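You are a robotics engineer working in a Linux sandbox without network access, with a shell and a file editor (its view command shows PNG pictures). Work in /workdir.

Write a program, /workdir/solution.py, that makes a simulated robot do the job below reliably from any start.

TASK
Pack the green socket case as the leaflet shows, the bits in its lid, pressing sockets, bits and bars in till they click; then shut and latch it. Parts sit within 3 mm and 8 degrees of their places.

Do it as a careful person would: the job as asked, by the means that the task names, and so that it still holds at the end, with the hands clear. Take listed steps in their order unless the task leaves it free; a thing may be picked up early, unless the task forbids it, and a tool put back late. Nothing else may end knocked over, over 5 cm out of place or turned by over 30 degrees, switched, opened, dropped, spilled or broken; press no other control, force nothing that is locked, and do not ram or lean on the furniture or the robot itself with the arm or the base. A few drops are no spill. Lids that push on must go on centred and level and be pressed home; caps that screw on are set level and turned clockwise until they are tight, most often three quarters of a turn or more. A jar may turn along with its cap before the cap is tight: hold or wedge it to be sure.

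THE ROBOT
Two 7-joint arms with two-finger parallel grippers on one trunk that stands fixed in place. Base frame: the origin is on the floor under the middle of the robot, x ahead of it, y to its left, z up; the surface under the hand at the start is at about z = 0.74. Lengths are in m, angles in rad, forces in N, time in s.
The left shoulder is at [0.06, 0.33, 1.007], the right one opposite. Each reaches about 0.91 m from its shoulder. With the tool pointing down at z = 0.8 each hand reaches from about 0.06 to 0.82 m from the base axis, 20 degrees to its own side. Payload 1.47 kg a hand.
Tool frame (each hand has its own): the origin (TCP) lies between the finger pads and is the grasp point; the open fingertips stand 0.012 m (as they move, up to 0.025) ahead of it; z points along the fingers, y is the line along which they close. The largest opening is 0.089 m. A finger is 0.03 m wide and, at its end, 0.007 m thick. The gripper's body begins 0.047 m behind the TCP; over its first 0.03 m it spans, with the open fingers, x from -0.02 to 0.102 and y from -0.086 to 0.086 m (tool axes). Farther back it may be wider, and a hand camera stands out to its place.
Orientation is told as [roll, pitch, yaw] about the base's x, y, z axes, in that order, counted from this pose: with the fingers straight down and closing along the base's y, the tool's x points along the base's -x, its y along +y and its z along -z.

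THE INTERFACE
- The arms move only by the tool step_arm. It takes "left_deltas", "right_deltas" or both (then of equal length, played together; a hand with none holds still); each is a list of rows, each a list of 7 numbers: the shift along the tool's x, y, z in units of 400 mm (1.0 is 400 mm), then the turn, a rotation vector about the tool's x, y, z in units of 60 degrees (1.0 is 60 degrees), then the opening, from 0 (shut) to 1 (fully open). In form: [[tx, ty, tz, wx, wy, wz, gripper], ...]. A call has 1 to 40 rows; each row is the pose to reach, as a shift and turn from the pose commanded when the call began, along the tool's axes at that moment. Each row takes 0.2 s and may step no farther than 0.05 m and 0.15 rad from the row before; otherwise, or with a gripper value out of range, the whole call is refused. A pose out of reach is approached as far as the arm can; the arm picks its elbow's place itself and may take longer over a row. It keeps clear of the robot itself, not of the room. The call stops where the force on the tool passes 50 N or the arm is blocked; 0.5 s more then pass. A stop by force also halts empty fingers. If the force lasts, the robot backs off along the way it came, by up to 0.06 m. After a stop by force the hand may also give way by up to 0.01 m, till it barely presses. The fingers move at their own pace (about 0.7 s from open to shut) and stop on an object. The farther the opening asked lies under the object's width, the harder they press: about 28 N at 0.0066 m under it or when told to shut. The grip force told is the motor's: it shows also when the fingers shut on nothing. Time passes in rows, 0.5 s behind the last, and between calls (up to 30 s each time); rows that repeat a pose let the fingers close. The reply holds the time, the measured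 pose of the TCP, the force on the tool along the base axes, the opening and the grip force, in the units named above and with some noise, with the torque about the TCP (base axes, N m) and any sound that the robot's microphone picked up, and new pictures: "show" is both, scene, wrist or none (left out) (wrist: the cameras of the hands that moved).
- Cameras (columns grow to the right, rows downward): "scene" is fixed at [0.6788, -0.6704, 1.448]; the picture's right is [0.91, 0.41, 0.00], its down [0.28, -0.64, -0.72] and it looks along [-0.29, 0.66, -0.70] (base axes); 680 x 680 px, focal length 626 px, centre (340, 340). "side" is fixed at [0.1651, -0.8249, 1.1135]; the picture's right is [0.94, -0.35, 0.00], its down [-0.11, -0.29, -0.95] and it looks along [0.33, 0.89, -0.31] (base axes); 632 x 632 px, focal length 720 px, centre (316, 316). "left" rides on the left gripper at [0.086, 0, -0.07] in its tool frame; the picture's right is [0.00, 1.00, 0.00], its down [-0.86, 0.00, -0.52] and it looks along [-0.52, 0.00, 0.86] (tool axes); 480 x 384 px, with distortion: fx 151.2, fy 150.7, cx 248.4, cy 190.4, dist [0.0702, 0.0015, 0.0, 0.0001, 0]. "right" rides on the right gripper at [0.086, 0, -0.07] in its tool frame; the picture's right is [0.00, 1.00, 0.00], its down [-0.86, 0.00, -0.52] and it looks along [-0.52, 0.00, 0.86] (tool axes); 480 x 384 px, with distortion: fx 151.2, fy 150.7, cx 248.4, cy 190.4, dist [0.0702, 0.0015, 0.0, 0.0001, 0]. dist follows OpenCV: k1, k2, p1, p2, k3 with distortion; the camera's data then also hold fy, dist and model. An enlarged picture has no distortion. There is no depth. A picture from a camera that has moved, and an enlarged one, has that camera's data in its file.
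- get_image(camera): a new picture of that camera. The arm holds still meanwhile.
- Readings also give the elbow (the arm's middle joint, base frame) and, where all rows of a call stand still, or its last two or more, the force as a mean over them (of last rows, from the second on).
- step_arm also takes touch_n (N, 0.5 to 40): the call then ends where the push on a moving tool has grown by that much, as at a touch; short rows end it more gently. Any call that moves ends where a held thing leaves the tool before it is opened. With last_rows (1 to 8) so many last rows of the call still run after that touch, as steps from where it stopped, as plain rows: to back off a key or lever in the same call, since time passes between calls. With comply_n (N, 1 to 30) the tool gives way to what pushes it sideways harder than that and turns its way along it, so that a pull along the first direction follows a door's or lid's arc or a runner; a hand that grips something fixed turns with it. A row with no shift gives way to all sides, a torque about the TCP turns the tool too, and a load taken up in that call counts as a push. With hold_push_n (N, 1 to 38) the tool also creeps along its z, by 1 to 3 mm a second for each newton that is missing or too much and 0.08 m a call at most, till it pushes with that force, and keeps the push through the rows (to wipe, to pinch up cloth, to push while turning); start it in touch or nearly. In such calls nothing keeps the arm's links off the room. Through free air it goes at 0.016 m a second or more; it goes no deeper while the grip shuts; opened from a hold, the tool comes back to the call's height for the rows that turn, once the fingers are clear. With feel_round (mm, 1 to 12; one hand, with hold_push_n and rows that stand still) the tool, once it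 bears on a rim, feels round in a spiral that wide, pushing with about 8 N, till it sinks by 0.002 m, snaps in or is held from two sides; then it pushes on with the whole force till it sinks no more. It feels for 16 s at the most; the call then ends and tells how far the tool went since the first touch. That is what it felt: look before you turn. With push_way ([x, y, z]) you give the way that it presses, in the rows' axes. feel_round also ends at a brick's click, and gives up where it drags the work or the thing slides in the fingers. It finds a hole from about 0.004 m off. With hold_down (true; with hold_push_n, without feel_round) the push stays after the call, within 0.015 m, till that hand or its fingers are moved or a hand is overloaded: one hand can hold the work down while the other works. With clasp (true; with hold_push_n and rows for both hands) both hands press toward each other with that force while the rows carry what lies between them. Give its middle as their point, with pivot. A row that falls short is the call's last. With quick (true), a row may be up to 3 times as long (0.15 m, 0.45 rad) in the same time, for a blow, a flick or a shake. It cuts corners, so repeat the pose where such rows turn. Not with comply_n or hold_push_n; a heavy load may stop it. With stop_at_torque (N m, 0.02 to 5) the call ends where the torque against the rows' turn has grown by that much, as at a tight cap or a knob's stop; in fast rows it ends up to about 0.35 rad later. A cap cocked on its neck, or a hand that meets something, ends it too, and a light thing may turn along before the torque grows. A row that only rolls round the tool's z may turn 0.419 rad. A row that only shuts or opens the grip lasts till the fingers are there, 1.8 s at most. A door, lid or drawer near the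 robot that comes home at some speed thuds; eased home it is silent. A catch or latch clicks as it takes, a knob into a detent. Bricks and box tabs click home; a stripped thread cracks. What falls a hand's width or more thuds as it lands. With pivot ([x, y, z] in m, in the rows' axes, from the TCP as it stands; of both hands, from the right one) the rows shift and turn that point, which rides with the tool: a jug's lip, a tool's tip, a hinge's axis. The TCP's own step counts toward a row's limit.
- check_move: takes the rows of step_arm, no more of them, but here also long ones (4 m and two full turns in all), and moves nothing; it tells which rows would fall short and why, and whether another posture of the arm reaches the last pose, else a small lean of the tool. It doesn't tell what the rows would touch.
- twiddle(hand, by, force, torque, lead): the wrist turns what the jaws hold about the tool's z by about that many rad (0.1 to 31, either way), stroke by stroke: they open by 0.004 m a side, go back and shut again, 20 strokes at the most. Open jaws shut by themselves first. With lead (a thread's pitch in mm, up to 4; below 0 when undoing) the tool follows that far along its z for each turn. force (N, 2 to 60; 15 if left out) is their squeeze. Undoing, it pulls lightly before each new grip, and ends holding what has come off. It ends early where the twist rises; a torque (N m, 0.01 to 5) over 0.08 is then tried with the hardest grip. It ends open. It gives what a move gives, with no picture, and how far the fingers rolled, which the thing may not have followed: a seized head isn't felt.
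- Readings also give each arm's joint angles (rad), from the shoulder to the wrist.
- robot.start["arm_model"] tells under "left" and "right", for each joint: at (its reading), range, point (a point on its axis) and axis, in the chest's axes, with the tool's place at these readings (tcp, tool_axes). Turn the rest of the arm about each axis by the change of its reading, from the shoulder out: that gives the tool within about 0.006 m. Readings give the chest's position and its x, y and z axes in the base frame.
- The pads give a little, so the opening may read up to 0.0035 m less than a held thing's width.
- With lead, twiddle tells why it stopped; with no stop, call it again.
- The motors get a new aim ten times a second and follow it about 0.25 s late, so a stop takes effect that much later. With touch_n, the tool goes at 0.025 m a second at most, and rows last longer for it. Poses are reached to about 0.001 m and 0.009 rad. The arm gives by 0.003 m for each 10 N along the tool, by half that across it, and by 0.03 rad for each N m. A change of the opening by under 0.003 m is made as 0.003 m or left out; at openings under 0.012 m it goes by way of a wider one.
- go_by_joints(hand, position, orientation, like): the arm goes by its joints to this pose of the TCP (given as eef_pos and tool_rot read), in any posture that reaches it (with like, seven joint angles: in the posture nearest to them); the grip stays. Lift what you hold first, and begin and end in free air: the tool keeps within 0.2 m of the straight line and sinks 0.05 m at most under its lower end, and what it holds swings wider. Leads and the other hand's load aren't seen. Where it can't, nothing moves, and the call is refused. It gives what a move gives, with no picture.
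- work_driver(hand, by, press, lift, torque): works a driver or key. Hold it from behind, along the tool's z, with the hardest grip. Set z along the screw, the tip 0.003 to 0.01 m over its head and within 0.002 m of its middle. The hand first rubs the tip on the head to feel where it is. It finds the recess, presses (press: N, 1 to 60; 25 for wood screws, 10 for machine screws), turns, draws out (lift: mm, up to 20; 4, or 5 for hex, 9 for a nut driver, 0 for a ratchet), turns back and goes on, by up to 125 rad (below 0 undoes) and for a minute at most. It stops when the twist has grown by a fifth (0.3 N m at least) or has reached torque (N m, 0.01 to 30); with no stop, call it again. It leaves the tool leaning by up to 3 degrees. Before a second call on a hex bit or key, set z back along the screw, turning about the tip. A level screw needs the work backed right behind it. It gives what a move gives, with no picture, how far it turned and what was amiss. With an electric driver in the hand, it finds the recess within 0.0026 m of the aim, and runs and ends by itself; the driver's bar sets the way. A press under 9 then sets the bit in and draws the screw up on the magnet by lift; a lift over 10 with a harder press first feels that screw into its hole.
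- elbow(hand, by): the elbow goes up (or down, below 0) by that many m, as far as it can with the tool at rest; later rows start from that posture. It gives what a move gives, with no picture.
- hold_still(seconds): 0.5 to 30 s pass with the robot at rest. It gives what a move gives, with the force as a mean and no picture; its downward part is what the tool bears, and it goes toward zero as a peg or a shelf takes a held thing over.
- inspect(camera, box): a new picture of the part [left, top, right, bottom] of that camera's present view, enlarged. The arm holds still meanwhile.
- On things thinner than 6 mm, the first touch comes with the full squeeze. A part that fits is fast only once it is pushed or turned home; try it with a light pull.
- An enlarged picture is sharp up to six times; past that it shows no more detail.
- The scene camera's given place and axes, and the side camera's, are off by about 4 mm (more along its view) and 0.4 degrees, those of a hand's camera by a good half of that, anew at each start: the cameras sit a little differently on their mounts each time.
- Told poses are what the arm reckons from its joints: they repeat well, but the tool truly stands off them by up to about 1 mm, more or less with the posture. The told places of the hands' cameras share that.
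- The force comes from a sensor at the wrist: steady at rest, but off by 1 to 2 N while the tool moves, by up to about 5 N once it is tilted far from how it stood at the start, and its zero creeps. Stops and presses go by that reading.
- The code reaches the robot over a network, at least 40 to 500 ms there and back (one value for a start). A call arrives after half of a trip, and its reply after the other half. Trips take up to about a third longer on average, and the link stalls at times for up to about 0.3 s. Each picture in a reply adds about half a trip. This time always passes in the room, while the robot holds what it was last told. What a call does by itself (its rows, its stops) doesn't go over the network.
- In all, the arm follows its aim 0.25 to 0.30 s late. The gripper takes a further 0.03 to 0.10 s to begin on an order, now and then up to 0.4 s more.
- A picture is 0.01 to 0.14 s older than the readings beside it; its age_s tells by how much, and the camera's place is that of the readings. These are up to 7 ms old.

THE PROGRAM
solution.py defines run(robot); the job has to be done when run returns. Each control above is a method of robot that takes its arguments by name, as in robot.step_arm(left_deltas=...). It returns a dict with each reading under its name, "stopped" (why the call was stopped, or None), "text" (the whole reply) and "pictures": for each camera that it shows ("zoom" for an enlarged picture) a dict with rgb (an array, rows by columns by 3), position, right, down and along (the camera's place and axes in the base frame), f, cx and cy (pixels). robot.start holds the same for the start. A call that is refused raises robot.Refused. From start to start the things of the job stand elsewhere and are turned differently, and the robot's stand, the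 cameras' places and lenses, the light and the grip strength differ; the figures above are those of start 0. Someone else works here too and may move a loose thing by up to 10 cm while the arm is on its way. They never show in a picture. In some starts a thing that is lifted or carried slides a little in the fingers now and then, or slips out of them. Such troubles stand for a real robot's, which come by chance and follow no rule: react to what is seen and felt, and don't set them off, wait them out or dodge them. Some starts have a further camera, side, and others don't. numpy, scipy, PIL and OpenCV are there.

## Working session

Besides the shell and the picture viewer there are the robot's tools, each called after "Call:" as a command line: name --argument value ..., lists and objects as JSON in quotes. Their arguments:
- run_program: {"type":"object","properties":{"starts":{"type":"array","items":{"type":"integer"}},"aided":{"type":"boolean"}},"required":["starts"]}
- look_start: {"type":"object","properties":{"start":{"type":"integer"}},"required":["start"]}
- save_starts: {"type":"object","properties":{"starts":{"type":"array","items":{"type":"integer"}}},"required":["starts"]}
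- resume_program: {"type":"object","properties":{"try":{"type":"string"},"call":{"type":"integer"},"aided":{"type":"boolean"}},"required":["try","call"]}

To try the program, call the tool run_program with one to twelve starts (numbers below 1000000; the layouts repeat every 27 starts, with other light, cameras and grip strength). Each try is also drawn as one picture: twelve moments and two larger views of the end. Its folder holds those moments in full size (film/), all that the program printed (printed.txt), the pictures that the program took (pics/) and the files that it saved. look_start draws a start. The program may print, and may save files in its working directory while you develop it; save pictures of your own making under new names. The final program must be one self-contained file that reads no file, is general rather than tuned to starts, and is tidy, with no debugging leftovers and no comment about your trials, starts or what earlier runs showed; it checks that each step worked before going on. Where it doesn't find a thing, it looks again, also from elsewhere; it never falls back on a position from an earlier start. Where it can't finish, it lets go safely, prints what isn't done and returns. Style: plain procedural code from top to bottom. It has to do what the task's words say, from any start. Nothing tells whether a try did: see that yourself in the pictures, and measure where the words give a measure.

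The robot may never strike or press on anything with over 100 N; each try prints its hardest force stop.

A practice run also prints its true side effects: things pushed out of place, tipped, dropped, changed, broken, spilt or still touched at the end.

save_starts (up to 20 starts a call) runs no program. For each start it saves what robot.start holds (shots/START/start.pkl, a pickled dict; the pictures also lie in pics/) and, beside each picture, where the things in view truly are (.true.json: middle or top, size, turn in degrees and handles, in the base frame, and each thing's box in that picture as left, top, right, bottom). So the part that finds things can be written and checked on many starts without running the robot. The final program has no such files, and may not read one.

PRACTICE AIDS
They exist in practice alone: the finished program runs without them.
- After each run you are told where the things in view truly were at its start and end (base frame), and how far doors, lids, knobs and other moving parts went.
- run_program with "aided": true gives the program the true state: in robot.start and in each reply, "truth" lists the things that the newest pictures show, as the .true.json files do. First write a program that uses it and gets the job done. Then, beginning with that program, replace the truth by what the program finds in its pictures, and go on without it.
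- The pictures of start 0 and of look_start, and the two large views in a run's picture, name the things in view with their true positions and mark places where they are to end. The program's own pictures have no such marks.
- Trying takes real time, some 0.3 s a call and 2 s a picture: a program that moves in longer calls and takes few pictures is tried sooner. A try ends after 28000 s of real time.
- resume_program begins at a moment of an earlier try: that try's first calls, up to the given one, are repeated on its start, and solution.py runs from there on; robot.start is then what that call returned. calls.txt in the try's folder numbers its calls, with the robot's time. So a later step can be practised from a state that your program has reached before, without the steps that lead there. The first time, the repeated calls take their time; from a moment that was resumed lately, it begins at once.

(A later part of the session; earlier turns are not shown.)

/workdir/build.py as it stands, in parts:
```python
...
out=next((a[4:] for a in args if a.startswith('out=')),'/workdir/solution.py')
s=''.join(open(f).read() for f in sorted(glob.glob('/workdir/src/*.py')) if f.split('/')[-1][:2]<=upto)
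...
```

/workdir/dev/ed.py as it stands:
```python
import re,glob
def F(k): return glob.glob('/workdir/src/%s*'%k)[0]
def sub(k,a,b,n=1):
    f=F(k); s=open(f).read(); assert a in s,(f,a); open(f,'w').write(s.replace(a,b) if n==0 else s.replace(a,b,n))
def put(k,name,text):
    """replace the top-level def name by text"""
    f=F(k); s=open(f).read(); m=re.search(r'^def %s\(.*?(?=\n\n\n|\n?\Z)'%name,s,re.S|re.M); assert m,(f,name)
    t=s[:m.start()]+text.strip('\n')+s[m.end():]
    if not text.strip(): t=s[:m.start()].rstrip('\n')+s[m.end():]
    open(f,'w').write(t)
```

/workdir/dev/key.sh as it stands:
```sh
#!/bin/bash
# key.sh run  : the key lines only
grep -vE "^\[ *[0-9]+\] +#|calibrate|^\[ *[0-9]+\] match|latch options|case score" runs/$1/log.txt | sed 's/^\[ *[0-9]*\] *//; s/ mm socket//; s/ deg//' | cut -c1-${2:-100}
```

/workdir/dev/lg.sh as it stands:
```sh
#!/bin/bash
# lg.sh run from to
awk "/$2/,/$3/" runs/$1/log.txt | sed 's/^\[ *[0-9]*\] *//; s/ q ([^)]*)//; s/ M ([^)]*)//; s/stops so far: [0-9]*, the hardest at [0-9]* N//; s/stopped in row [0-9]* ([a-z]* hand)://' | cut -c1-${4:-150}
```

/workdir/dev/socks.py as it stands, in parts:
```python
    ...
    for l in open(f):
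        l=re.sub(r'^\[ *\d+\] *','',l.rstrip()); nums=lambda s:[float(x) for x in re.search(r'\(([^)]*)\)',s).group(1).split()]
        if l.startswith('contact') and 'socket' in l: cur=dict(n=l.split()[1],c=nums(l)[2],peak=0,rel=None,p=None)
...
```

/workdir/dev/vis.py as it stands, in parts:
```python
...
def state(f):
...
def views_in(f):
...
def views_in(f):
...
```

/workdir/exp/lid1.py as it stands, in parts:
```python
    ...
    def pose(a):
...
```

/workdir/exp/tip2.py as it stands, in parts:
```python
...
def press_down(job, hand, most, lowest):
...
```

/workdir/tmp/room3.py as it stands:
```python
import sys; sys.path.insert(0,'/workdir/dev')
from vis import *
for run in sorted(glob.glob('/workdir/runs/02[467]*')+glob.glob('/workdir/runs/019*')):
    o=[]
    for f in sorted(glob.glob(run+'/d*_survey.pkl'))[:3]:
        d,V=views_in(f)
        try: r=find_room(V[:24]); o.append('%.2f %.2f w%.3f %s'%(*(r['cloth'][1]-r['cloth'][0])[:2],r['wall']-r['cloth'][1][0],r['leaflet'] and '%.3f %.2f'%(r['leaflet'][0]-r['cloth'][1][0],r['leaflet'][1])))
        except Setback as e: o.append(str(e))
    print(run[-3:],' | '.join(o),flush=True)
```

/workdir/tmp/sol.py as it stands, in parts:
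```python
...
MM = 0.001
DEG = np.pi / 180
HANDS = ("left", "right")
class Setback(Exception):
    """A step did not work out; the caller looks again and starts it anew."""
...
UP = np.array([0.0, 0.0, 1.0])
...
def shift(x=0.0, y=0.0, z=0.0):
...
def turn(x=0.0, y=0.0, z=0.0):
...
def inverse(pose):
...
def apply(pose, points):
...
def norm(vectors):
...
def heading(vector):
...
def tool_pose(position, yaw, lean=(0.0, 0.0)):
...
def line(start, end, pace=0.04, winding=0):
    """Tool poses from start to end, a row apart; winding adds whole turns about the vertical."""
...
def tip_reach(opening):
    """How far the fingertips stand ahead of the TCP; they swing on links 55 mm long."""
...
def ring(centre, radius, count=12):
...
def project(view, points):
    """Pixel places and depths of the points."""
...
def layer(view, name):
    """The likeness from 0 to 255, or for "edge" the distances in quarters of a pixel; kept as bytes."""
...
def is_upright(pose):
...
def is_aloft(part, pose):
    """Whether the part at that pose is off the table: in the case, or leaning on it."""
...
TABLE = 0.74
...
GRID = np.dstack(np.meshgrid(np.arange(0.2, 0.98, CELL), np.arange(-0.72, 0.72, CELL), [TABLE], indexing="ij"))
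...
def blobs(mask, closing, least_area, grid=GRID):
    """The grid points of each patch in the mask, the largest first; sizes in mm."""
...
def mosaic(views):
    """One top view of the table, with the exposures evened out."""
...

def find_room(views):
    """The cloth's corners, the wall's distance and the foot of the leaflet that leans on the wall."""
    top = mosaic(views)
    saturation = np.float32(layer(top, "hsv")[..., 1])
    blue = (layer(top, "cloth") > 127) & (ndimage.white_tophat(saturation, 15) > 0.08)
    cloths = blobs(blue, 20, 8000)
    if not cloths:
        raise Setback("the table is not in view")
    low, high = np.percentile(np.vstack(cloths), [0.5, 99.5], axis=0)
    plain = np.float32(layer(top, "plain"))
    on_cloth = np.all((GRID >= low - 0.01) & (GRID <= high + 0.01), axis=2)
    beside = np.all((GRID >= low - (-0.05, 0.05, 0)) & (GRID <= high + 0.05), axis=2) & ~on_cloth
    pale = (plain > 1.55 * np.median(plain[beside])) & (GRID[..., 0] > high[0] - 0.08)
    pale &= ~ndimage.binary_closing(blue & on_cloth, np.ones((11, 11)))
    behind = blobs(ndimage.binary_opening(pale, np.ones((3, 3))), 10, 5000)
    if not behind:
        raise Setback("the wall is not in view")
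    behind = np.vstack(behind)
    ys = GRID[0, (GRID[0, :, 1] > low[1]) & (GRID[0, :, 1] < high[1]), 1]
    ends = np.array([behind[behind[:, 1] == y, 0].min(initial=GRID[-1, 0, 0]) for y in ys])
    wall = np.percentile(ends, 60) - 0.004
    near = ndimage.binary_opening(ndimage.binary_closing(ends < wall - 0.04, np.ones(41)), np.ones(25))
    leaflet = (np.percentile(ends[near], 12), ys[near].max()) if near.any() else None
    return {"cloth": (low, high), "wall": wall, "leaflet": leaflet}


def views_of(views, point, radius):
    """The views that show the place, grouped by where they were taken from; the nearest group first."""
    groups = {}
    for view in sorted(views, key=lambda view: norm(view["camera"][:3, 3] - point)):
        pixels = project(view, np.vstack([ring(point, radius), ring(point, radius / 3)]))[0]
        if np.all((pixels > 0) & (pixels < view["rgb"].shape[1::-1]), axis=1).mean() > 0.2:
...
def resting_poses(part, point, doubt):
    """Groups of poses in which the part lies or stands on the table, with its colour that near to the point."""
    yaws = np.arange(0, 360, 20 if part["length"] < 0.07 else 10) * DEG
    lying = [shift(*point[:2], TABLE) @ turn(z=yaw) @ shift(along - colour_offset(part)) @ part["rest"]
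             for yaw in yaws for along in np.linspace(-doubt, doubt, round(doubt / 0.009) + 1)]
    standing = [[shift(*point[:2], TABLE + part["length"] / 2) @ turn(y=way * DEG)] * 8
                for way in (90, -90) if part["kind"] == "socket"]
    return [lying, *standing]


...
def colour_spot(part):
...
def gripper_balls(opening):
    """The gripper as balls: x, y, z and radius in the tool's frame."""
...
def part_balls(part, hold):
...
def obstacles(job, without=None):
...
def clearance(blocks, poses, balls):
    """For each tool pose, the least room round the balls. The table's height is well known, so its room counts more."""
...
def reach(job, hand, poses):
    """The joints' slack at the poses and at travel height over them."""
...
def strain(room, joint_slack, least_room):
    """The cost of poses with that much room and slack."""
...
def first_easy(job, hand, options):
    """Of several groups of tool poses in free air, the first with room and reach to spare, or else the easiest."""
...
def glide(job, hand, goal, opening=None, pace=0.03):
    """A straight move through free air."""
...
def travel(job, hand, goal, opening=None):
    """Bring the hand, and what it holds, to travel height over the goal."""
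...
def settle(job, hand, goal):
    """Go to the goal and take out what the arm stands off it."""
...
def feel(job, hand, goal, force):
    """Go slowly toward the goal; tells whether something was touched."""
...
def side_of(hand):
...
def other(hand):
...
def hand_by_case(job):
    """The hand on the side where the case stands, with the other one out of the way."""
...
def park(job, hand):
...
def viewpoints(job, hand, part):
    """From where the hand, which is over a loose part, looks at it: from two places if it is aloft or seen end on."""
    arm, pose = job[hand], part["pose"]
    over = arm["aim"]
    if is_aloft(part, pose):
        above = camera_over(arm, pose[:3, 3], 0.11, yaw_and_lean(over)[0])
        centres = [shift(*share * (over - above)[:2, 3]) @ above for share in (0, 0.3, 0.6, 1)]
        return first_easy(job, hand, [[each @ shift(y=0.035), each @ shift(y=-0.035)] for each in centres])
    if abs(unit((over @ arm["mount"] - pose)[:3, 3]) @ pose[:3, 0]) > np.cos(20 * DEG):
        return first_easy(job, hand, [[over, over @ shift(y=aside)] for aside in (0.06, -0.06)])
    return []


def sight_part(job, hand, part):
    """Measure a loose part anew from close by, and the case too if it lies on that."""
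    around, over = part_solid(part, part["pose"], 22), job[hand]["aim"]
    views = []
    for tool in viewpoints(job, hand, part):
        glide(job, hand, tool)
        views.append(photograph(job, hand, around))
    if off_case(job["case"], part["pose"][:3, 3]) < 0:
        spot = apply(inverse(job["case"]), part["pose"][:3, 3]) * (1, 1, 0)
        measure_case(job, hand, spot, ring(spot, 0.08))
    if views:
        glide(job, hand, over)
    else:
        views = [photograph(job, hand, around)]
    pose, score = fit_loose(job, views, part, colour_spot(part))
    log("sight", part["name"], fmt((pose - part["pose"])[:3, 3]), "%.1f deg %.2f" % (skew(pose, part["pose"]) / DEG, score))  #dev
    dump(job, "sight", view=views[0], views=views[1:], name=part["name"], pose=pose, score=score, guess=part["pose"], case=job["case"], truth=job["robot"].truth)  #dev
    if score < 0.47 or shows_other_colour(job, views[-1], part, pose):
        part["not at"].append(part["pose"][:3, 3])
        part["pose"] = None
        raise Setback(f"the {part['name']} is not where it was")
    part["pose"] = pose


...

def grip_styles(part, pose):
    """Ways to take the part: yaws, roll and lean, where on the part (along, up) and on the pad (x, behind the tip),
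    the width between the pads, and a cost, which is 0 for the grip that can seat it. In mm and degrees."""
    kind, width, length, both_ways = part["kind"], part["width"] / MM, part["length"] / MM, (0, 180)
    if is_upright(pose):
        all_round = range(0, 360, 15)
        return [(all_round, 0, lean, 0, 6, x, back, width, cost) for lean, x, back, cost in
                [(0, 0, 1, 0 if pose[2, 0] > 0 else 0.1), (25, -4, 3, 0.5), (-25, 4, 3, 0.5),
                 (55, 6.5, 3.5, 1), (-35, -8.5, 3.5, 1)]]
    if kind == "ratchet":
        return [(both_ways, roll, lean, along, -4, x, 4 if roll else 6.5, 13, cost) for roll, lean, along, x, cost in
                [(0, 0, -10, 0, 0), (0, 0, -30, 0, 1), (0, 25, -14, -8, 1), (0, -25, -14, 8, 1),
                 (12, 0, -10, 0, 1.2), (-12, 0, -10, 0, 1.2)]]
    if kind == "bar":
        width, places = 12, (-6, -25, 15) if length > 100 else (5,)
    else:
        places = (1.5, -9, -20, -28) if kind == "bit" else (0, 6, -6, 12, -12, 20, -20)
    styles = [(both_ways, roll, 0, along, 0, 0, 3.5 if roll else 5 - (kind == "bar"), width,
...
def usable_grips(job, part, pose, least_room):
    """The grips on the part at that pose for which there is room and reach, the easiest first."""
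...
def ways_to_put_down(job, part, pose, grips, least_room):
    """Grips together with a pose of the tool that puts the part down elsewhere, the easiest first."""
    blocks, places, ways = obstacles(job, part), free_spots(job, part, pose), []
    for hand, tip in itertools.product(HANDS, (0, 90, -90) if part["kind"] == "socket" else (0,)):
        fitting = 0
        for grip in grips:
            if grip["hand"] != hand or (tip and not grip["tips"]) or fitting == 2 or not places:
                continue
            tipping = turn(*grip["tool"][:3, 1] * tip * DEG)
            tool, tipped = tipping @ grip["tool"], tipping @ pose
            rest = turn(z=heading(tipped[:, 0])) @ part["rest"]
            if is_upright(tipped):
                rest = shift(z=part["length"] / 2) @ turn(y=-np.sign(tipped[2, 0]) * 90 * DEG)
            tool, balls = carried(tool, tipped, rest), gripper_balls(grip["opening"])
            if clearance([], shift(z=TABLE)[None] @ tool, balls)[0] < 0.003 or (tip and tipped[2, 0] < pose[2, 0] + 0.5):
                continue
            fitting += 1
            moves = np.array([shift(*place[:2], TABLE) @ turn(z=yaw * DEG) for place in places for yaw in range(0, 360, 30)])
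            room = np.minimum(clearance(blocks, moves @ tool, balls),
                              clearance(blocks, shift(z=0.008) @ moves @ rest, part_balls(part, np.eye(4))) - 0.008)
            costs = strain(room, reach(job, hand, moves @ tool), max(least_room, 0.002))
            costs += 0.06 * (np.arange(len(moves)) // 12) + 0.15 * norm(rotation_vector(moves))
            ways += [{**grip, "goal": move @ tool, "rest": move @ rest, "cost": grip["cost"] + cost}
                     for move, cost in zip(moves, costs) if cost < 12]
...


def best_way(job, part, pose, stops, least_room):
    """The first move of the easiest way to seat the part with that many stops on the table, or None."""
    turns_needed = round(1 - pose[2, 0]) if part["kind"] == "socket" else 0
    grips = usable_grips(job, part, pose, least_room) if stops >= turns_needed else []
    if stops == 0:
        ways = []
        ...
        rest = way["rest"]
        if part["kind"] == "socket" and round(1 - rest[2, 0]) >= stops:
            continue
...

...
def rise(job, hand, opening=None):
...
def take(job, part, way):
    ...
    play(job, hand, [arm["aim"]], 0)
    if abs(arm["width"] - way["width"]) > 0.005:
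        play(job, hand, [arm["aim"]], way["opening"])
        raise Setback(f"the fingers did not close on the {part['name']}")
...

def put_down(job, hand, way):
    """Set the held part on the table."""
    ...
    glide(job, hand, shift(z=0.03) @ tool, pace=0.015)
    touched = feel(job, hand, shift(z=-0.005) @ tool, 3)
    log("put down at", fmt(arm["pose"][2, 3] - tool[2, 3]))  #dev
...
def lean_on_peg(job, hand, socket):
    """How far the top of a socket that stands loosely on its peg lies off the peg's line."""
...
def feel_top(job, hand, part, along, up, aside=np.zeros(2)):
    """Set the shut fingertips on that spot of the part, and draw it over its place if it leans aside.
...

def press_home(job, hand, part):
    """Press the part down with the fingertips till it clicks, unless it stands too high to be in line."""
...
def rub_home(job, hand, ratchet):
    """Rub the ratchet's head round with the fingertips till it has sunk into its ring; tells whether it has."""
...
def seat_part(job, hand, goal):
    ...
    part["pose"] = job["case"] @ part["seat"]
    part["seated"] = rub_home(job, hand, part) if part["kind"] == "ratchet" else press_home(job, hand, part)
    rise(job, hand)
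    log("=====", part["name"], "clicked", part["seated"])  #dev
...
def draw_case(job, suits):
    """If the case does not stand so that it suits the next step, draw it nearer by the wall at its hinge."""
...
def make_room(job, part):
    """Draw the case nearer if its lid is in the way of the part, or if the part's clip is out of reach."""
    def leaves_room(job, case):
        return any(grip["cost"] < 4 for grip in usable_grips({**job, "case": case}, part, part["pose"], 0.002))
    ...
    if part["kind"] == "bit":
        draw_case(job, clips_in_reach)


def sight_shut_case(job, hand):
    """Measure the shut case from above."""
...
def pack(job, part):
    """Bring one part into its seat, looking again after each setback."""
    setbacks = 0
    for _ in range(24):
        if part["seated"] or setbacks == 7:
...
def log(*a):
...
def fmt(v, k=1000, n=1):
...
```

View /workdir/tmp/s1.png

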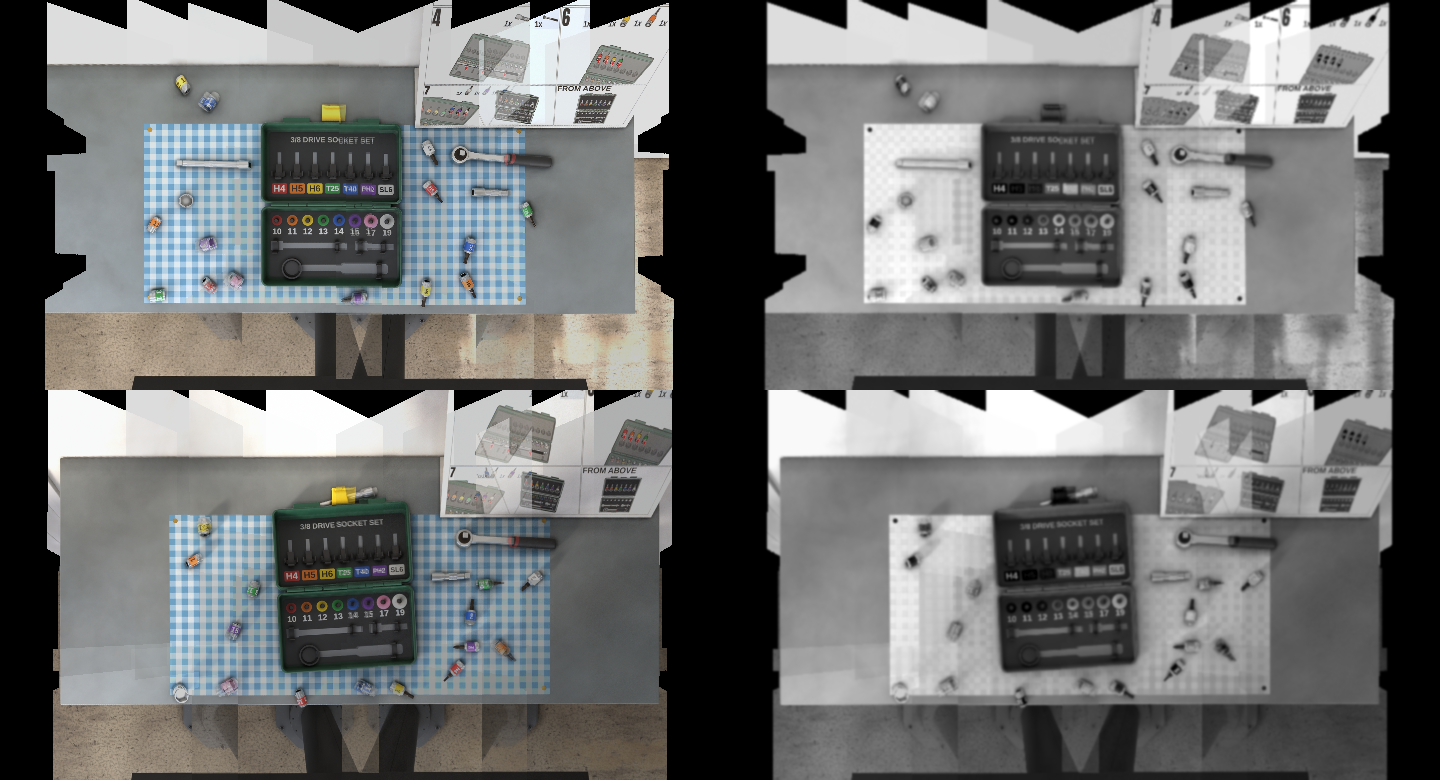

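```bash
cd /workdir && cat > tmp/e3.py <<'E'
import sys; sys.path.insert(0,'/workdir/dev')
from ed import *
sub('70','touched = feel(job, hand, shift(z=-0.005) @ tool, 3)','touched = feel(job, hand, shift(z=-0.012) @ tool, 3)')
put('45','find_room','''
def find_room(views):
    """The cloth's corners, the wall's distance and the foot of the leaflet that leans on the wall."""
    top = mosaic(views)
    saturation, plain = np.float32(layer(top, "hsv")[..., 1]), np.float32(layer(top, "plain"))
    blue = (layer(top, "cloth") > 127) & (ndimage.white_tophat(saturation, 15) > 0.08)
    cloths = blobs(blue, 20, 8000)
    if not cloths:
        raise Setback("the table is not in view")
    low, high = np.percentile(np.vstack(cloths), [0.5, 99.5], axis=0)
    on_cloth = np.all((GRID >= low - 0.01) & (GRID <= high + 0.01), axis=2)
    beside = np.all((GRID >= low - (-0.05, 0.05, 0)) & (GRID <= high + 0.05), axis=2) & ~on_cloth
    behind = (GRID[..., 0] > high[0] - 0.08) & ~ndimage.binary_closing(blue & on_cloth, np.ones((11, 11)))
    ys = GRID[0, (GRID[0, :, 1] > low[1]) & (GRID[0, :, 1] < high[1]), 1]

    def pale_from(ratio):
        """For each y, the x from which things are that much paler than the table."""
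        level = np.median(plain[beside])
        pale = plain > min(ratio * level, (level + np.percentile(plain[behind], 80)) / 2)
        patches = blobs(ndimage.binary_opening(pale & behind, np.ones((3, 3))), 10, 5000)
        if not patches:
            raise Setback("the wall is not in view")
        points = np.vstack(patches)
        return np.array([points[points[:, 1] == y, 0].min(initial=GRID[-1, 0, 0]) for y in ys])

    ends = pale_from(1.55)
    wall = np.percentile(ends, 60) - 0.004
    near = ndimage.binary_opening(ndimage.binary_closing(ends < wall - 0.04, np.ones(41)), np.ones(25))
    leaflet = (np.percentile(pale_from(1.35)[near], 20), ys[near].max()) if near.any() else None
    return {"cloth": (low, high), "wall": wall, "leaflet": leaflet}
''')
E
python3 tmp/e3.py; timeout 500 python3 tmp/room3.py | grep -E "w0\.(0|1[^123]|[2-9])| -?0\.0[1-9][0-9] | None|view|0\.[^37][0-9] 0\.[0-9]+ w"; bash dev/key.sh 027_start158 | grep -B8 -A3 -m1 "slipped"; bash dev/key.sh 027_start159 | grep -B8 -A8 -m1 "yellow bit is not wh"; ls runs/027_start158/d*survey* | head -4;  ls runs/027_start159/d*survey* | head -8
cat > tmp/cs.py <<'E'
import sys; sys.path.insert(0,'/workdir/dev')
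from vis import *
O=[]
for run,i,pt in [('/workdir/runs/027_start158',1,(.548,.027,.755)),('/workdir/runs/027_start159',5,(.377,-.21,.77))]:
    d,V=views_in(sorted(glob.glob(run+'/d*_survey.pkl'))[i]); row=[]
    for g in views_of(V,np.array(pt),.02)[:3]:
        v=g[0]; c=project(v,np.array(pt))[0]; k=3.2; A=np.array([[k,0,200-k*c[0]],[0,k,160-k*c[1]]])
        row.append(cv2.warpAffine((255*(v['rgb']/255.)**.75).astype(np.uint8),A,(400,320)))
    O.append(np.hstack((row+[row[0]*0]*3)[:3]))
cv2.imwrite('/workdir/tmp/s1.png',np.vstack(O)[...,::-1])
E
timeout 100 python3 tmp/cs.py
```

```text
top at (4.7)
===== 11 clicked True
--- move 12 left (-0 55) cost 3.4 (552.0 160.0 755.0)
sight 12 (1.3 -1.8 0.0) 0.9 0.73
held 12 (1.0 -0.3 0.3) 0.1 0.64
put down at (0.1)
--- move 12 left (0 0) cost 0.0 seat
sight 12 (-1.5 0.3 0.0) 0.0 0.77
!!!!! it has slipped out of the fingers
survey (492.6 -30.2 740.0) []
--- move 12 left (0 0) cost 3.8 seat
case (-0.7 0.5 -0.9) -0.1 0.79
===== orange bit clicked True
--- move yellow bit right (0 0) cost 0.0 seat
sight yellow bit (-0.9 4.1 0.0) 0.5 0.79
!!!!! it has slipped out of the fingers
survey (389.1 -116.2 740.0) []
--- move yellow bit left (-11 45) cost 7.5 (552.0 80.0 748.6)
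case (0.7 3.2 -0.3) 0.1 0.71
sight yellow bit (14.3 9.2 -3.6) 79.6 0.35
!!!!! the yellow bit is not where it was
survey (388.5 -115.4 740.0) ['yellow bit']
!!!!! the yellow bit is not in view
survey (389.1 -115.7 740.0) ['yellow bit']
!!!!! the yellow bit is not in view
survey (389.3 -115.9 740.0) []
--- move yellow bit left (10 2) cost 8.9 (536.0 80.0 748.6)
case (-0.7 2.6 -0.5) -0.2 0.62
sight yellow bit (10.1 6.3 -7.9) 153.8 0.43
runs/027_start158/d0044_survey.pkl
runs/027_start158/d0220_survey.pkl
runs/027_start158/d0354_survey.pkl
runs/027_start158/d0646_survey.pkl
runs/027_start159/d0043_survey.pkl
runs/027_start159/d0097_survey.pkl
runs/027_start159/d0168_survey.pkl
runs/027_start159/d0365_survey.pkl
runs/027_start159/d0908_survey.pkl
runs/027_start159/d0962_survey.pkl
runs/027_start159/d1007_survey.pkl
runs/027_start159/d1053_survey.pkl
```

View /workdir/tmp/s1.png

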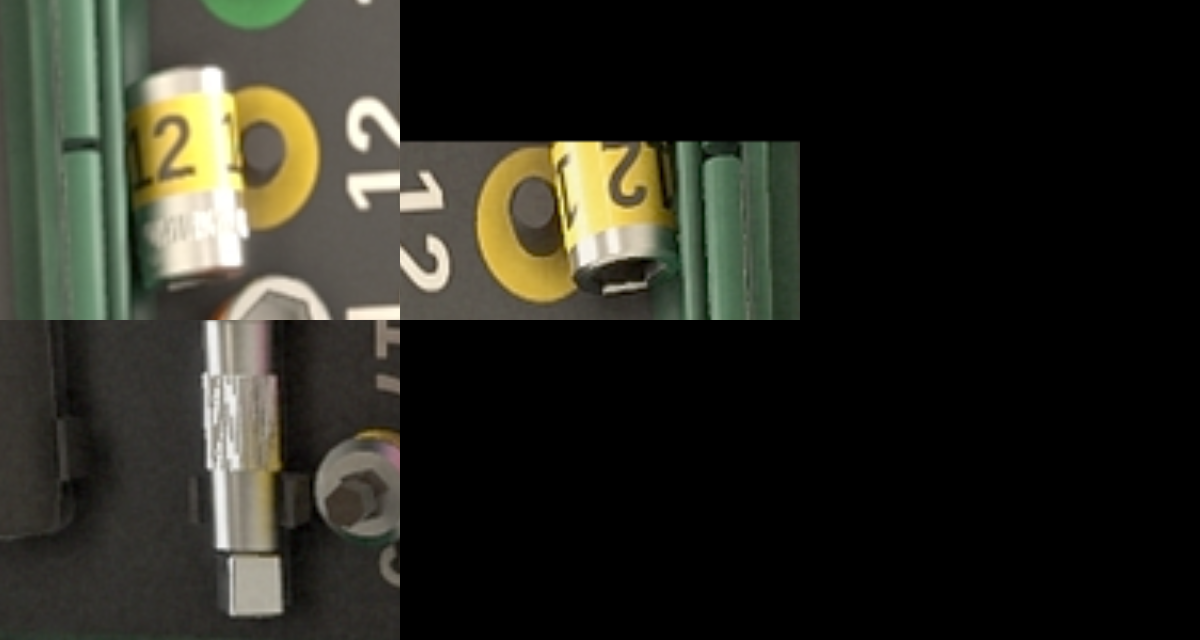

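```bash
cd /workdir && cat > tmp/slips.py <<'E'
import sys,re; sys.path.insert(0,'/workdir/dev')
from vis import *
n=0;ins=0
for run in sorted(glob.glob('/workdir/runs/02[467]*')+glob.glob('/workdir/runs/01[89]*')):
    if not os.path.exists(run+'/log.txt'): continue
    case=None;name='';out=[]
    for l in open(run+'/log.txt'):
        m=re.search(r'\] survey \(([^)]*)\)',l)
        if m: case=np.array(m[1].split(),float)
        m=re.search(r'--- move (.*?) (left|right)',l)
        if m: name=m[1].replace(' mm socket','')
        if 'held thing left' in l and '#' in l:
            p=np.array(re.search(r'\(([^)]*)\)',l)[1].split(),float)-case; n+=1
            inside=abs(p[0]-78)<160 and abs(p[1])<145; ins+=inside
            if inside: out.append('%s(%d %d %d)'%(name,*p))
    if out: print(run[-3:],*out)
print(n,ins,len(glob.glob('/workdir/runs/02[467]*')+glob.glob('/workdir/runs/01[89]*')))
E
timeout 100 python3 tmp/slips.py; bash dev/key.sh 027_start167 | grep -A42 -m1 "move 17"
```

```text
154 13(46 11 50)
158 12(44 54 95) short bar(8 -122 95)
159 yellow bit(76 -59 94)
45 4 43
--- move 17 left (-0 -35) cost 3.6 (520.0 208.0 755.0)
sight 17 (-0.5 -4.8 0.0) 0.2 0.73
held 17 (0.2 -0.0 0.1) 0.8 0.58
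put down at (-0.2)
--- move 17 left (0 0) cost 0.0 seat
sight 17 (-0.4 0.3 0.0) 0.0 0.80
case (0.2 0.4 -0.5) 0.2 0.82
held 17 (0.3 0.0 0.0) 0.4 0.76
case (-0.2 -0.2 -0.3) 0.1 0.80
held 17 (-0.1 -0.0 -0.0) 0.4 0.73
contact 17 (0.5 -0.2 8.7)
case (0.1 -0.0 -0.4) -0.1 0.81
held 17 (0.4 -0.1 -0.0) 1.5 0.74
on peg (-0.0 -0.4 6.8) 1.5
lean (-7 4) 0.79
top at (9.0)
===== 17 clicked False
!!!!! the 17 has not gone home
--- move 17 left (0 0) cost 3.0 seat
case (-0.5 0.1 -0.3) 0.0 0.76
sight 17 (-6.9 2.6 3.5) 27.6 0.78
--- move 17 left (0 0) cost 5.1 seat
case (-0.1 -0.0 -0.4) 0.1 0.77
sight 17 (0.0 0.0 0.4) 0.5 0.82
case (0.4 0.1 0.5) -0.2 0.81
held 17 (-0.8 -0.3 -0.1) 0.5 0.50
!!!!! the 17 has slid in the fingers
held 17 (-0.1 -0.8 0.1) 0.0 0.43
put down at (0.5)
--- move 17 left (0 0) cost 0.0 seat
sight 17 (3.7 -1.6 0.0) 0.0 0.78
case (0.2 -0.5 -0.2) -0.0 0.82
held 17 (0.3 0.0 -0.0) 0.1 0.78
case (0.1 0.1 -0.2) 0.1 0.81
held 17 (0.0 0.1 -0.0) 0.2 0.77
contact 17 (0.5 -0.0 7.4)
case (-0.2 0.3 -0.2) 0.2 0.79
held 17 (0.2 -0.0 -0.1) 1.1 0.76
on peg (0.1 -0.2 6.7) 1.2
lean (-5 5) 0.73
top at (8.6)
===== 17 clicked False
!!!!! the 17 has not gone home
```

```bash
cd /workdir && bash dev/lg.sh 027_start167 "contact 17" "has not gone home" 125 | head -26;  bash dev/lg.sh 027_start169 "contact 19" "has not gone home" 125 | head -26; timeout 100 python3 dev/socks.py '027*' | tail -12 | cut -c1-250
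```

```text
contact 17 mm socket (0.5 -0.2 8.7)
#608 t987 l n1 (424.8 -79.2 797.0) (88 0 -0) err (0.1 -0.4 2.6) F (-0.9 1.5 4.1) w 24.0/0.0 g28  
#609 t988 l n1 (424.4 -78.8 796.3) (88 -0 0) err (1.2 -1.8 5.9) F (-0.4 1.2 7.9) w 24.0/0.0 g28  
#610 t990 l n1 (424.3 -78.7 796.0) (88 -0 0) err (1.8 -2.6 8.1) F (-0.4 0.2 10.0) w 24.0/0.0 g28  
#611 t991 l n1 (424.2 -78.6 795.8) (88 -0 1) err (2.4 -3.5 10.4) F (-0.2 0.7 13.1) w 24.0/0.0 g28  
#612 t992 l n1 (424.1 -78.2 795.5) (88 -1 1) err (3.0 -4.1 12.6) F (-0.7 0.7 17.5) w 24.0/0.0 g28  
#613 t993 l n1 (424.5 -78.8 796.2) (88 -0 0) err (0.4 -0.6 0.7) F (2.4 -1.6 0.0) w 24.0/0.0 g28  
case (0.1 -0.0 -0.4) -0.1 deg 0.81
held 17 mm socket (0.4 -0.1 -0.0) 1.5 deg 0.74
on peg (-0.0 -0.4 6.8) 1.5 deg
#616 t996 l n1 (423.5 -78.4 795.1) (88 0 0) err (-0.6 -0.2 -0.4) F (0.4 -0.5 -0.4) w 27.6/28.0 g0  
lean (-7 4) 0.79
#618 t997 l n2 (422.9 -78.3 813.8) (88 0 0) err (-1.2 -0.1 0.5) F (0.5 -0.2 -0.6) w 27.6/28.0 g0  
#619 t998 l n1 (421.1 -77.4 813.4) (88 0 0) err (-0.0 0.2 0.1) F (0.6 -0.6 -0.6) w 27.6/28.0 g0  
#620 t1000 l n1 (420.9 -77.3 813.4) (88 -0 0) err (-0.2 0.3 0.1) F (0.6 -0.5 -0.7) w 0.0/0.0 g23  
#621 t1001 l n7 (421.0 -77.3 809.2) (88 -0 0) err (-0.1 0.3 14.9) F (0.8 -0.5 0.0) w 0.0/0.0 g23 {'touch_n': 4}  TOUCH
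#622 t1003 l n6 (423.8 -79.4 808.3) (88 -0 0) err (-0.3 -0.5 2.1) F (0.1 -0.1 3.3) w 0.0/0.0 g23  
top at (9.0)
#623 t1004 l n1 (423.5 -79.7 807.3) (88 -1 1) err (0.7 -2.3 5.1) F (0.7 -0.6 6.8) w 0.0/0.0 g23  
#624 t1006 l n1 (422.6 -79.3 807.1) (88 -1 1) err (1.1 -3.7 8.9) F (-0.3 -1.1 11.3) w 0.0/0.0 g22  
#625 t1007 l n1 (422.8 -79.4 806.7) (88 -1 1) err (1.9 -5.3 12.5) F (-1.0 -1.3 17.3) w 0.0/0.0 g23  
#626 t1008 l n1 (422.6 -78.9 806.4) (88 -1 1) err (2.1 -5.9 14.7) F (-1.6 -1.2 20.4) w 0.0/0.0 g23  
#627 t1009 l n1 (422.7 -78.8 806.3) (88 -1 1) err (2.4 -6.7 17.1) F (-2.5 -0.2 24.1) w 0.0/0.0 g22  
#628 t1010 l n1 (422.7 -79.0 806.3) (88 -1 1) err (2.7 -7.7 19.6) F (-3.2 -0.1 28.3) w 0.0/0.0 g22  
#629 t1011 l n1 (422.8 -79.1 806.3) (88 -1 1) err (3.1 -8.8 22.1) F (-3.3 -0.7 30.7) w 0.0/0.0 g23  
#630 t1012 l n1 (422.9 -79.1 806.3) (88 -1 2) err (3.6 -9.9 24.6) F (-3.4 -1.7 33.1) w 0.0/0.0 g22  
contact 19 mm socket (0.1 0.2 7.3)
#439 t744 l n1 (487.5 -206.4 796.9) (90 0 1) err (0.0 -0.1 3.8) F (-0.8 1.9 3.2) w 25.7/0.0 g28  
#440 t746 l n1 (487.3 -206.4 796.1) (90 -0 1) err (0.7 -1.3 7.0) F (-1.0 2.3 7.6) w 25.7/0.0 g28  
#441 t747 l n1 (487.3 -206.3 795.7) (90 -0 1) err (1.2 -2.0 9.1) F (-1.7 2.2 9.9) w 25.7/0.0 g28  
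#442 t748 l n1 (487.2 -206.2 795.5) (90 -0 1) err (1.6 -2.7 11.4) F (-1.0 2.4 12.4) w 25.7/0.0 g28  
#443 t750 l n1 (487.2 -206.1 795.3) (90 -0 1) err (2.0 -3.3 13.7) F (-1.5 2.2 14.3) w 25.7/0.0 g28  
#444 t751 l n1 (487.5 -206.5 795.4) (90 -0 1) err (0.3 -0.4 0.1) F (1.0 -0.7 -0.4) w 25.7/0.0 g27  
case (0.4 -0.4 0.1) 0.3 deg 0.69
held 19 mm socket (0.0 -0.1 0.0) 0.1 deg 0.79
on peg (-0.1 0.2 5.4) 0.4 deg
#447 t754 l n1 (487.4 -206.5 795.4) (90 -0 1) err (0.2 -0.4 0.1) F (0.6 -0.3 -0.6) w 29.5/29.7 g0  
lean (-4 -5) 0.78
#449 t756 l n2 (487.0 -206.4 813.9) (90 -0 1) err (-0.2 -0.3 0.6) F (0.6 -0.3 -0.6) w 29.5/29.7 g0  
#450 t757 l n1 (486.2 -209.5 813.2) (90 -0 0) err (0.7 -0.1 -0.1) F (0.8 -0.2 -0.5) w 29.5/29.7 g0  
#451 t759 l n1 (486.0 -209.5 813.4) (90 -0 0) err (0.5 -0.1 0.1) F (0.8 -0.2 -0.3) w 0.0/0.0 g22  
#452 t761 l n7 (485.8 -210.1 809.2) (90 -0 0) err (0.3 -0.7 14.9) F (0.6 -0.5 -0.1) w 0.0/0.0 g22 {'touch_n': 4}  TOUCH
#453 t763 l n6 (487.5 -208.1 809.1) (90 -0 0) err (-0.6 -0.4 2.9) F (0.4 -0.7 3.3) w 0.0/0.0 g22  
top at (9.8)
#454 t765 l n2 (487.9 -207.0 834.8) (90 -0 0) err (-0.2 0.7 -0.2) F (0.5 -0.1 -0.3) w 0.0/0.0 g23  
===== 19 mm socket clicked False
!!!!! the 19 mm socket has not gone home
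contact 19 mm socket (0.4 -0.3 8.7)
#489 t824 l n1 (488.1 -194.1 796.0) (89 -1 26) err (-0.1 0.0 4.0) F (-0.3 3.0 5.0) w 26.4/0.0 g28  
#490 t825 l n1 (488.1 -194.0 795.9) (88 -1 27) err (0.5 -0.6 6.4) F (-0.7 2.6 7.4) w 26.4/0.0 g28  
#491 t826 l n1 (488.2 -194.3 795.8) (88 -1 27) err (1.2 -1.7 8.8) F (-0.5 2.7 10.4) w 26.0/0.0 g28  
#492 t827 l n1 (488.1 -194.3 795.6) (88 -1 27) err (1.8 -2.7 11.1) F (0.3 1.1 11.5) w 26.0/0.0 g27  
158 10:5.2/3.0 d-1.0 @17 | 11:5.2/4.7 d0.2 @22 | 13:4.9/4.5 d0.1 @18 | 14:7.8/7.3 d0.6 @26 | 15:6.1/7.4 d0.1 @28 | 17:4.7/4.5 d0.0 @22 | 19:5.2/5.1 d1.1 @23
159 10:4.5/4.7 d0.2 @25 | 11:5.7/5.9 d0.0 @22 | 12:6.0/7.2 d-0.1 @26 | 13:7.0/6.5 d-0.1 @24 | 14:4.7/6.2 d0.1 @27 | 15:4.7/4.7 d-0.1 @18 | 17:5.5/6.3 d0.5 @25 | 19:5.2/6.4 d-0.1 @16
160 10:4.4/4.9 d0.1 @20 | 11:4.3/4.2 d0.0 @16 | 12:4.3/5.0 d-0.1 @25 | 13:4.1/4.6 d0.3 @12 | 14:4.6/6.2 d-0.3 @20 | 15:4.3/5.2 d0.0 @16 | 17:5.9/7.5 d0.2 @26 | 19:5.7/7.3 d0.2 @26
161 10:6.5/7.0 d0.8 @28 | 11:6.6/5.9 d0.0 @20 | 12:6.1/5.9 d0.1 @24 | 13:4.5/3.8 d0.0 @15 | 14:6.4/5.3 d-0.1 @22 | 15:5.2/4.0 d1.0 @20 | 17:4.8/4.7 d0.0 @23 | 19:0.0/0.0 d1.0 @14
164 10:5.3/4.1 d0.0 @22 | 11:4.4/3.6 d0.4 @17 | 12:4.6/3.6 d0.0 @13 | 13:7.0/7.1 d0.4 @25 | 14:5.1/4.2 d0.9 @21 | 15:6.0/5.3 d-0.1 @18 | 17:4.4/3.6 d-0.1 @17 | 19:4.8/4.0 d-0.2 @19
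167 10:4.4/4.6 d0.1 @20 | 11:6.8/6.6 d-0.2 @26 | 12:4.0/3.8 d-0.4 @13 | 13:4.2/4.2 d0.2 @21 | 14:4.0/4.3 d0.1 @13 | 15:4.8/4.7 d0.3 @19 | 17:6.8/9.0 d0.4 FAIL | 17:6.7/8.6 d0.2 FAIL | 17:7.3/6.7 d0.6 @28 | 19:4.7/4.8 d-0.1 @15
169 10:3.9/3.9 d-0.1 @15 | 11:4.8/5.0 d0.0 @20 | 12:5.6/6.0 d0.0 @26 | 13:4.9/4.5 d0.1 @14 | 14:4.2/4.6 d0.1 @16 | 15:4.6/4.6 d0.3 @22 | 17:4.7/4.7 d0.5 @13 | 19:5.4/9.8 d0.0 FAIL | 19:8.3/7.0 d-0.8 @25
171 10:6.2/7.3 d0.0 @25 | 11:4.4/5.1 d0.0 @18 | 12:4.2/5.1 d0.0 @20 | 13:5.1/5.4 d-0.1 @20 | 14:6.7/6.1 d0.4 @28 | 15:4.6/4.9 d0.0 @18 | 17:5.5/7.6 d0.4 @28 | 19:5.5/6.1 d0.3 @25
179 10:6.2/6.0 d0.0 @28 | 13:6.6/6.6 d0.7 @24 | 14:4.2/3.9 d0.0 @13 | 15:5.3/5.5 d0.0 @24 | 17:6.3/5.4 d0.9 @24 | 19:4.7/4.1 d0.0 @14
182 10:4.1/4.2 d0.4 @17 | 11:4.0/3.8 d0.0 @15 | 12:4.6/4.4 d0.6 @17 | 13:5.8/6.2 d0.0 @25 | 14:4.8/4.4 d1.2 @19 | 15:6.5/7.0 d1.0 @28 | 17:6.3/7.8 d-0.2 @25 | 19:5.8/5.8 d0.0 @23
```

```bash
cd /workdir && cat > tmp/e4.py <<'E'
import sys; sys.path.insert(0,'/workdir/dev')
from ed import *
put('75','press_home','''
def press_socket(job, hand, socket):
    """Press the socket down its peg with the fingertips till it clicks, each time that it stands straight."""
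    for _ in range(5):
        if job["clicked"]:
            break
        height = feel_top(job, hand, socket, 0, socket["length"] / 2, lean_on_peg(job, hand, socket))
        if height < 0.007 or height < 0.0105 and norm(lean_on_peg(job, hand, socket)) < 0.003:
            press_down(job, hand, 40, job[hand]["pose"][2, 3] - height - 0.005)
    return job["clicked"]


def press_into_clips(job, hand, part):
    """Press a bit or bar down with the fingertips till it clicks, unless it lies too high to be in line."""
    end = part["length"] / 2
    places = [(-0.016, 0.0086)] if part["kind"] == "bit" else [(0, 0.006), (0.012 - end, 0.0085), (end - 0.02, 0.006)]
    for along, up in places:
        height = 0 if job["clicked"] else feel_top(job, hand, part, along, up)
        if job["clicked"] or height > 0.005:
            break
        press_down(job, hand, 40, job[hand]["pose"][2, 3] - height - 0.005)
    return job["clicked"]
''')
sub('75','''    part["seated"] = rub_home(job, hand, part) if part["kind"] == "ratchet" else press_home(job, hand, part)
''','''    bring_home = {"socket": press_socket, "ratchet": rub_home}.get(part["kind"], press_into_clips)
    part["seated"] = bring_home(job, hand, part)
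''')
sub('45','''    standing = [[shift(*point[:2], TABLE + part["length"] / 2) @ turn(y=way * DEG)] * 8
                for way in (90, -90) if part["kind"] == "socket"]
''','''    ends = (-90, 90) if part["kind"] == "socket" else (-90,) if part["length"] < 0.08 else ()
    standing = [[shift(*point[:2], TABLE + part["length"] / 2) @ turn(y=way * DEG)] * 8 for way in ends]
''')
sub('60','''        all_round = range(0, 360, 15)
        return [(all_round, 0, lean, 0, 6, x, back, width, cost) for lean, x, back, cost in
                [(0, 0, 1, 0 if pose[2, 0] > 0 else 0.1), (25, -4, 3, 0.5), (-25, 4, 3, 0.5),
                 (55, 6.5, 3.5, 1), (-35, -8.5, 3.5, 1)]]
''','''        thin_end_up = {"bit": [(-7, width), (11, 7)], "bar": [(8, 12)]} if pose[2, 0] > 0 else {}
        return [(range(0, 360, 15), 0, lean, 0, up, x, back - (kind == "bar"), across, cost)
                for up, across in thin_end_up.get(kind, [(length / 2 - 9, width)]) for lean, x, back, cost in
                [(0, 0, 1, 0.1 * turns_needed(part, pose)), (25, -4, 3, 0.5), (-25, 4, 3, 0.5),
                 (55, 6.5, 3.5, 1), (-35, -8.5, 3.5, 1)]]
''')
sub('60','''def grip_styles(''','''def turns_needed(part, pose):
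    """How often the part has to be tipped by a quarter turn till it stands or lies as in its seat."""
    return round(abs(part["seat"][2, 0] - pose[2, 0]))


def grip_styles(''')
sub('60','''    if is_aloft(part, pose):
        styles +=''','''    if kind == "bit":
        styles += [(both_ways, 0, lean, 12, 0, x, 3, 7, 1.5) for lean, x in [(0, 11), (0, -11), (20, -11), (-20, 11)]]
    if is_aloft(part, pose):
        styles +=''')
sub('60','''(0, 90, -90) if part["kind"] == "socket" else (0,)):''','''(0, 90, -90) if turns_needed(part, pose) else (0,)):''')
sub('60','''            if clearance([], shift(z=TABLE)[None] @ tool, balls)[0] < 0.003 or (tip and tipped[2, 0] < pose[2, 0] + 0.5):
                continue
''','''            topples = rest[2, 0] < -0.7 and part["kind"] != "socket"
            no_gain = tip and turns_needed(part, rest) >= turns_needed(part, pose)
            if topples or no_gain or clearance([], shift(z=TABLE)[None] @ tool, balls)[0] < 0.003:
                continue
''')
sub('60','''    turns_needed = round(1 - pose[2, 0]) if part["kind"] == "socket" else 0
    grips = usable_grips(job, part, pose, least_room) if stops >= turns_needed else []''','''    grips = usable_grips(job, part, pose, least_room) if stops >= turns_needed(part, pose) else []''')
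sub('60','''        if part["kind"] == "socket" and round(1 - rest[2, 0]) >= stops:''','''        if turns_needed(part, rest) >= stops:''')
sub('70','''    if abs(arm["width"] - way["width"]) > 0.005:
''','''    if abs(arm["width"] - way["width"]) > min(0.005, way["width"] / 2):
        if arm["width"] < 0.003:
            forget_place(part)
''')
sub('55','''        part["not at"].append(part["pose"][:3, 3])
        part["pose"] = None
''','''        forget_place(part)
''')
sub('55','''def sight_part(''','''def forget_place(part):
    part["not at"].append(part["pose"][:3, 3])
    part["pose"] = None


def sight_part(''')
sub('90','''    setbacks = 0
''','''    setbacks, part["not at"], part["failed grips"] = 0, [], []
''')
E
python3 tmp/e4.py; cat exp/tip2.py | head -50
```

```text
real_press, real_release = press_down, release


def press_down(job, hand, most, lowest):
    real_press(job, hand, 5 if most < 20 else most, lowest)


def release(job, hand, margin):
    arm = job[hand]
    if margin == 0.002 and lies_in(job["case"], arm["pose"][:3, 3]):
        job["n"] = job.get("n", 0) + 1
        glide(job, hand, shift(y=0.004 * (-1) ** job["n"], z=-0.002) @ arm["aim"], pace=0.001)
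    real_release(job, hand, margin)


def run(robot):
    job = begin(Counting(robot))
    for part in job["parts"][:8]:
        pack(job, part)
```

```bash
cd /workdir && cat > tmp/e5.py <<'E'
import sys; sys.path.insert(0,'/workdir/dev')
from ed import *
sub('60','''[(both_ways, 0, lean, 12, 0, x, 3, 7, 1.5) for lean, x in [(0, 11), (0, -11), (20, -11), (-20, 11)]]''','''[((yaw,), 0, 0, 12, 0, x, 3, 7, 1.5) for yaw, x in [(0, 11), (180, -11)]]''')
sub('60','round(abs(part["seat"][2, 0] - pose[2, 0]))','round(abs(part["seat"][2, 0] - np.sign(pose[2, 0]) * is_upright(pose)))')
sub('70','''def put_down(''','''def ways_to_drag(job, part):
    """Poses of shut fingertips on top of the part, and shifts that bring it to where it can be gripped."""
    pose, blocks, ways = part["pose"], obstacles(job, part), []
    axis = pose[:3, 0]
    top = colour_spot(part) + part["width"] / 2 * UP
    if is_upright(pose):
        top = pose[:3, 3] + part["length"] / 2 * axis * np.sign(axis[2])
    tools = np.array([tool_pose(top + tip_reach(0) * UP, heading(axis) + yaw * DEG) @ shift(x)
                      for yaw in range(0, 360, 45) for x in (0, 0.01, -0.01)])
    slacks = {hand: reach(job, hand, tools) for hand in HANDS}
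    start = min(clearance(blocks, shift(z=0.002)[None], part_balls(part, pose))[0], 0)
    for direction in apply(turn(z=heading(axis)), ring(0, 1, 12)):
        room = np.ones(len(tools))
        for far in range(0, 49, 4):
            move = shift(*far * MM * direction)
            room = np.minimum(room, clearance(blocks, move @ tools, gripper_balls(0)))
            if room.max() < 0 or clearance(blocks, shift(z=0.002)[None] @ move, part_balls(part, pose)) < start - 0.002:
                break
            grips = usable_grips(job, part, move @ pose, 1.5 * MM) if far and far % 12 == 0 else []
            for hand in HANDS if grips else ():
                costs = strain(room, slacks[hand], 0) + grips[0]["cost"] + far / 20 - abs(direction @ axis)
                ways += [{"hand": hand, "tool": tool, "move": move, "cost": cost + 50 * norm((tool[:3, 3] - top)[:2])}
                         for tool, cost in zip(tools, costs) if cost < np.inf]
    return sorted(ways, key=lambda way: way["cost"])


def drag_free(job, part):
    """Drag a part that the fingers cannot get round to a place where they can."""
    hand = hand_by_case(job)
    stations = [[tool_pose(part["pose"][:3, 3] + 0.05 * UP, yaw * DEG * side_of(hand))] for yaw in (90, 135, 45, 0)]
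    travel(job, hand, first_easy(job, hand, stations)[0], 0.05)
    sight_part(job, hand, part)
    ways = [] if usable_grips(job, part, part["pose"], 0.7 * MM) else ways_to_drag(job, part)
    if ways:
        hand, tool, move = (ways[0][key] for key in ("hand", "tool", "move"))
        log("--- drag", part["name"], hand, fmt(move[:2, 3]), "cost %.1f" % ways[0]["cost"])  #dev
        park(job, other(hand))
        travel(job, hand, tool, 0)
        settle(job, hand, shift(z=0.02) @ tool)
        feel(job, hand, shift(z=-0.008) @ tool, 3)
        glide(job, hand, shift(z=-0.0025) @ job[hand]["aim"])
        feel(job, hand, move @ job[hand]["aim"], 8)
        dragged = shift(*(job[hand]["pose"] - tool)[:2, 3])
        part["pose"], part["failed grips"] = dragged @ part["pose"], []
        rise(job, hand)


def put_down(''')
sub('80','''    """Draw the case nearer if its lid is in the way of the part, or if the part's clip is out of reach."""
''','''    """Draw the case nearer if its lid is in the way or the part's clip is out of reach; free a part that is hemmed in."""
''')
sub('80','''        draw_case(job, clips_in_reach)
''','''        draw_case(job, clips_in_reach)
    if not usable_grips(job, part, part["pose"], 0.7 * MM):
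        drag_free(job, part)
''')
E
python3 tmp/e5.py; cat > tmp/drag1.py <<'E'
import sys,time; sys.path.insert(0,'/workdir/dev')
from vis import *
for k in sorted(glob.glob('/workdir/runs/027_start158/k02[2-4]*.pkl'))[:3]+sorted(glob.glob('/workdir/runs/027_start158/k*.pkl'))[-1:]:
    j=state(k); p=j['parts'][2]
    if p['pose'] is None: continue
    T=inverse(j['case'])@p['pose']; t=time.time(); w=ways_to_drag(j,p)
    print(k[-8:],T[:3,3]*1000,T[:3,0],len(usable_grips(j,p,p['pose'],.0007)),len(w),'%.1fs'%(time.time()-t),[(x['hand'],x['move'][:2,3]*1000,round(x['cost'],1)) for x in w[:2]])
E
timeout 200 python3 tmp/drag1.py
```

```text
0230.pkl [58.98 50.5  10.96] [1.   0.06 0.07] 0 0 0.3s []
0237.pkl [60.1  53.44 14.85] [ 0.09 -1.   -0.01] 0 0 0.6s []
0239.pkl [60.1  53.44 14.85] [ 0.09 -1.   -0.01] 0 0 0.6s []
1089.pkl [60.26 53.65 14.36] [ 0.09 -1.   -0.02] 0 0 0.4s []
```

```bash
cd /workdir && cat > tmp/e6.py <<'E'
import sys; sys.path.insert(0,'/workdir/dev')
from ed import *
sub('70','''apply(turn(z=heading(axis)), ring(0, 1, 12)):''','''ring(0, 1, 16) @ job["case"][:3, :3].T:''')
sub('70','''1.5 * MM) if far and far % 12 == 0 else []''','''1.2 * MM) if far > 4 else []''')
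sub('70','''                         for tool, cost in zip(tools, costs) if cost < np.inf]
''','''                         for tool, cost in zip(tools, costs) if cost < np.inf]
            if grips and grips[0]["cost"] < 2:
                break
''')
E
python3 tmp/e6.py; timeout 200 python3 tmp/drag1.py
```

```text
0230.pkl [58.98 50.5  10.96] [1.   0.06 0.07] 0 0 0.3s []
0237.pkl [60.1  53.44 14.85] [ 0.09 -1.   -0.01] 0 0 3.3s []
0239.pkl [60.1  53.44 14.85] [ 0.09 -1.   -0.01] 0 0 3.4s []
1089.pkl [60.26 53.65 14.36] [ 0.09 -1.   -0.02] 0 0 1.0s []
```

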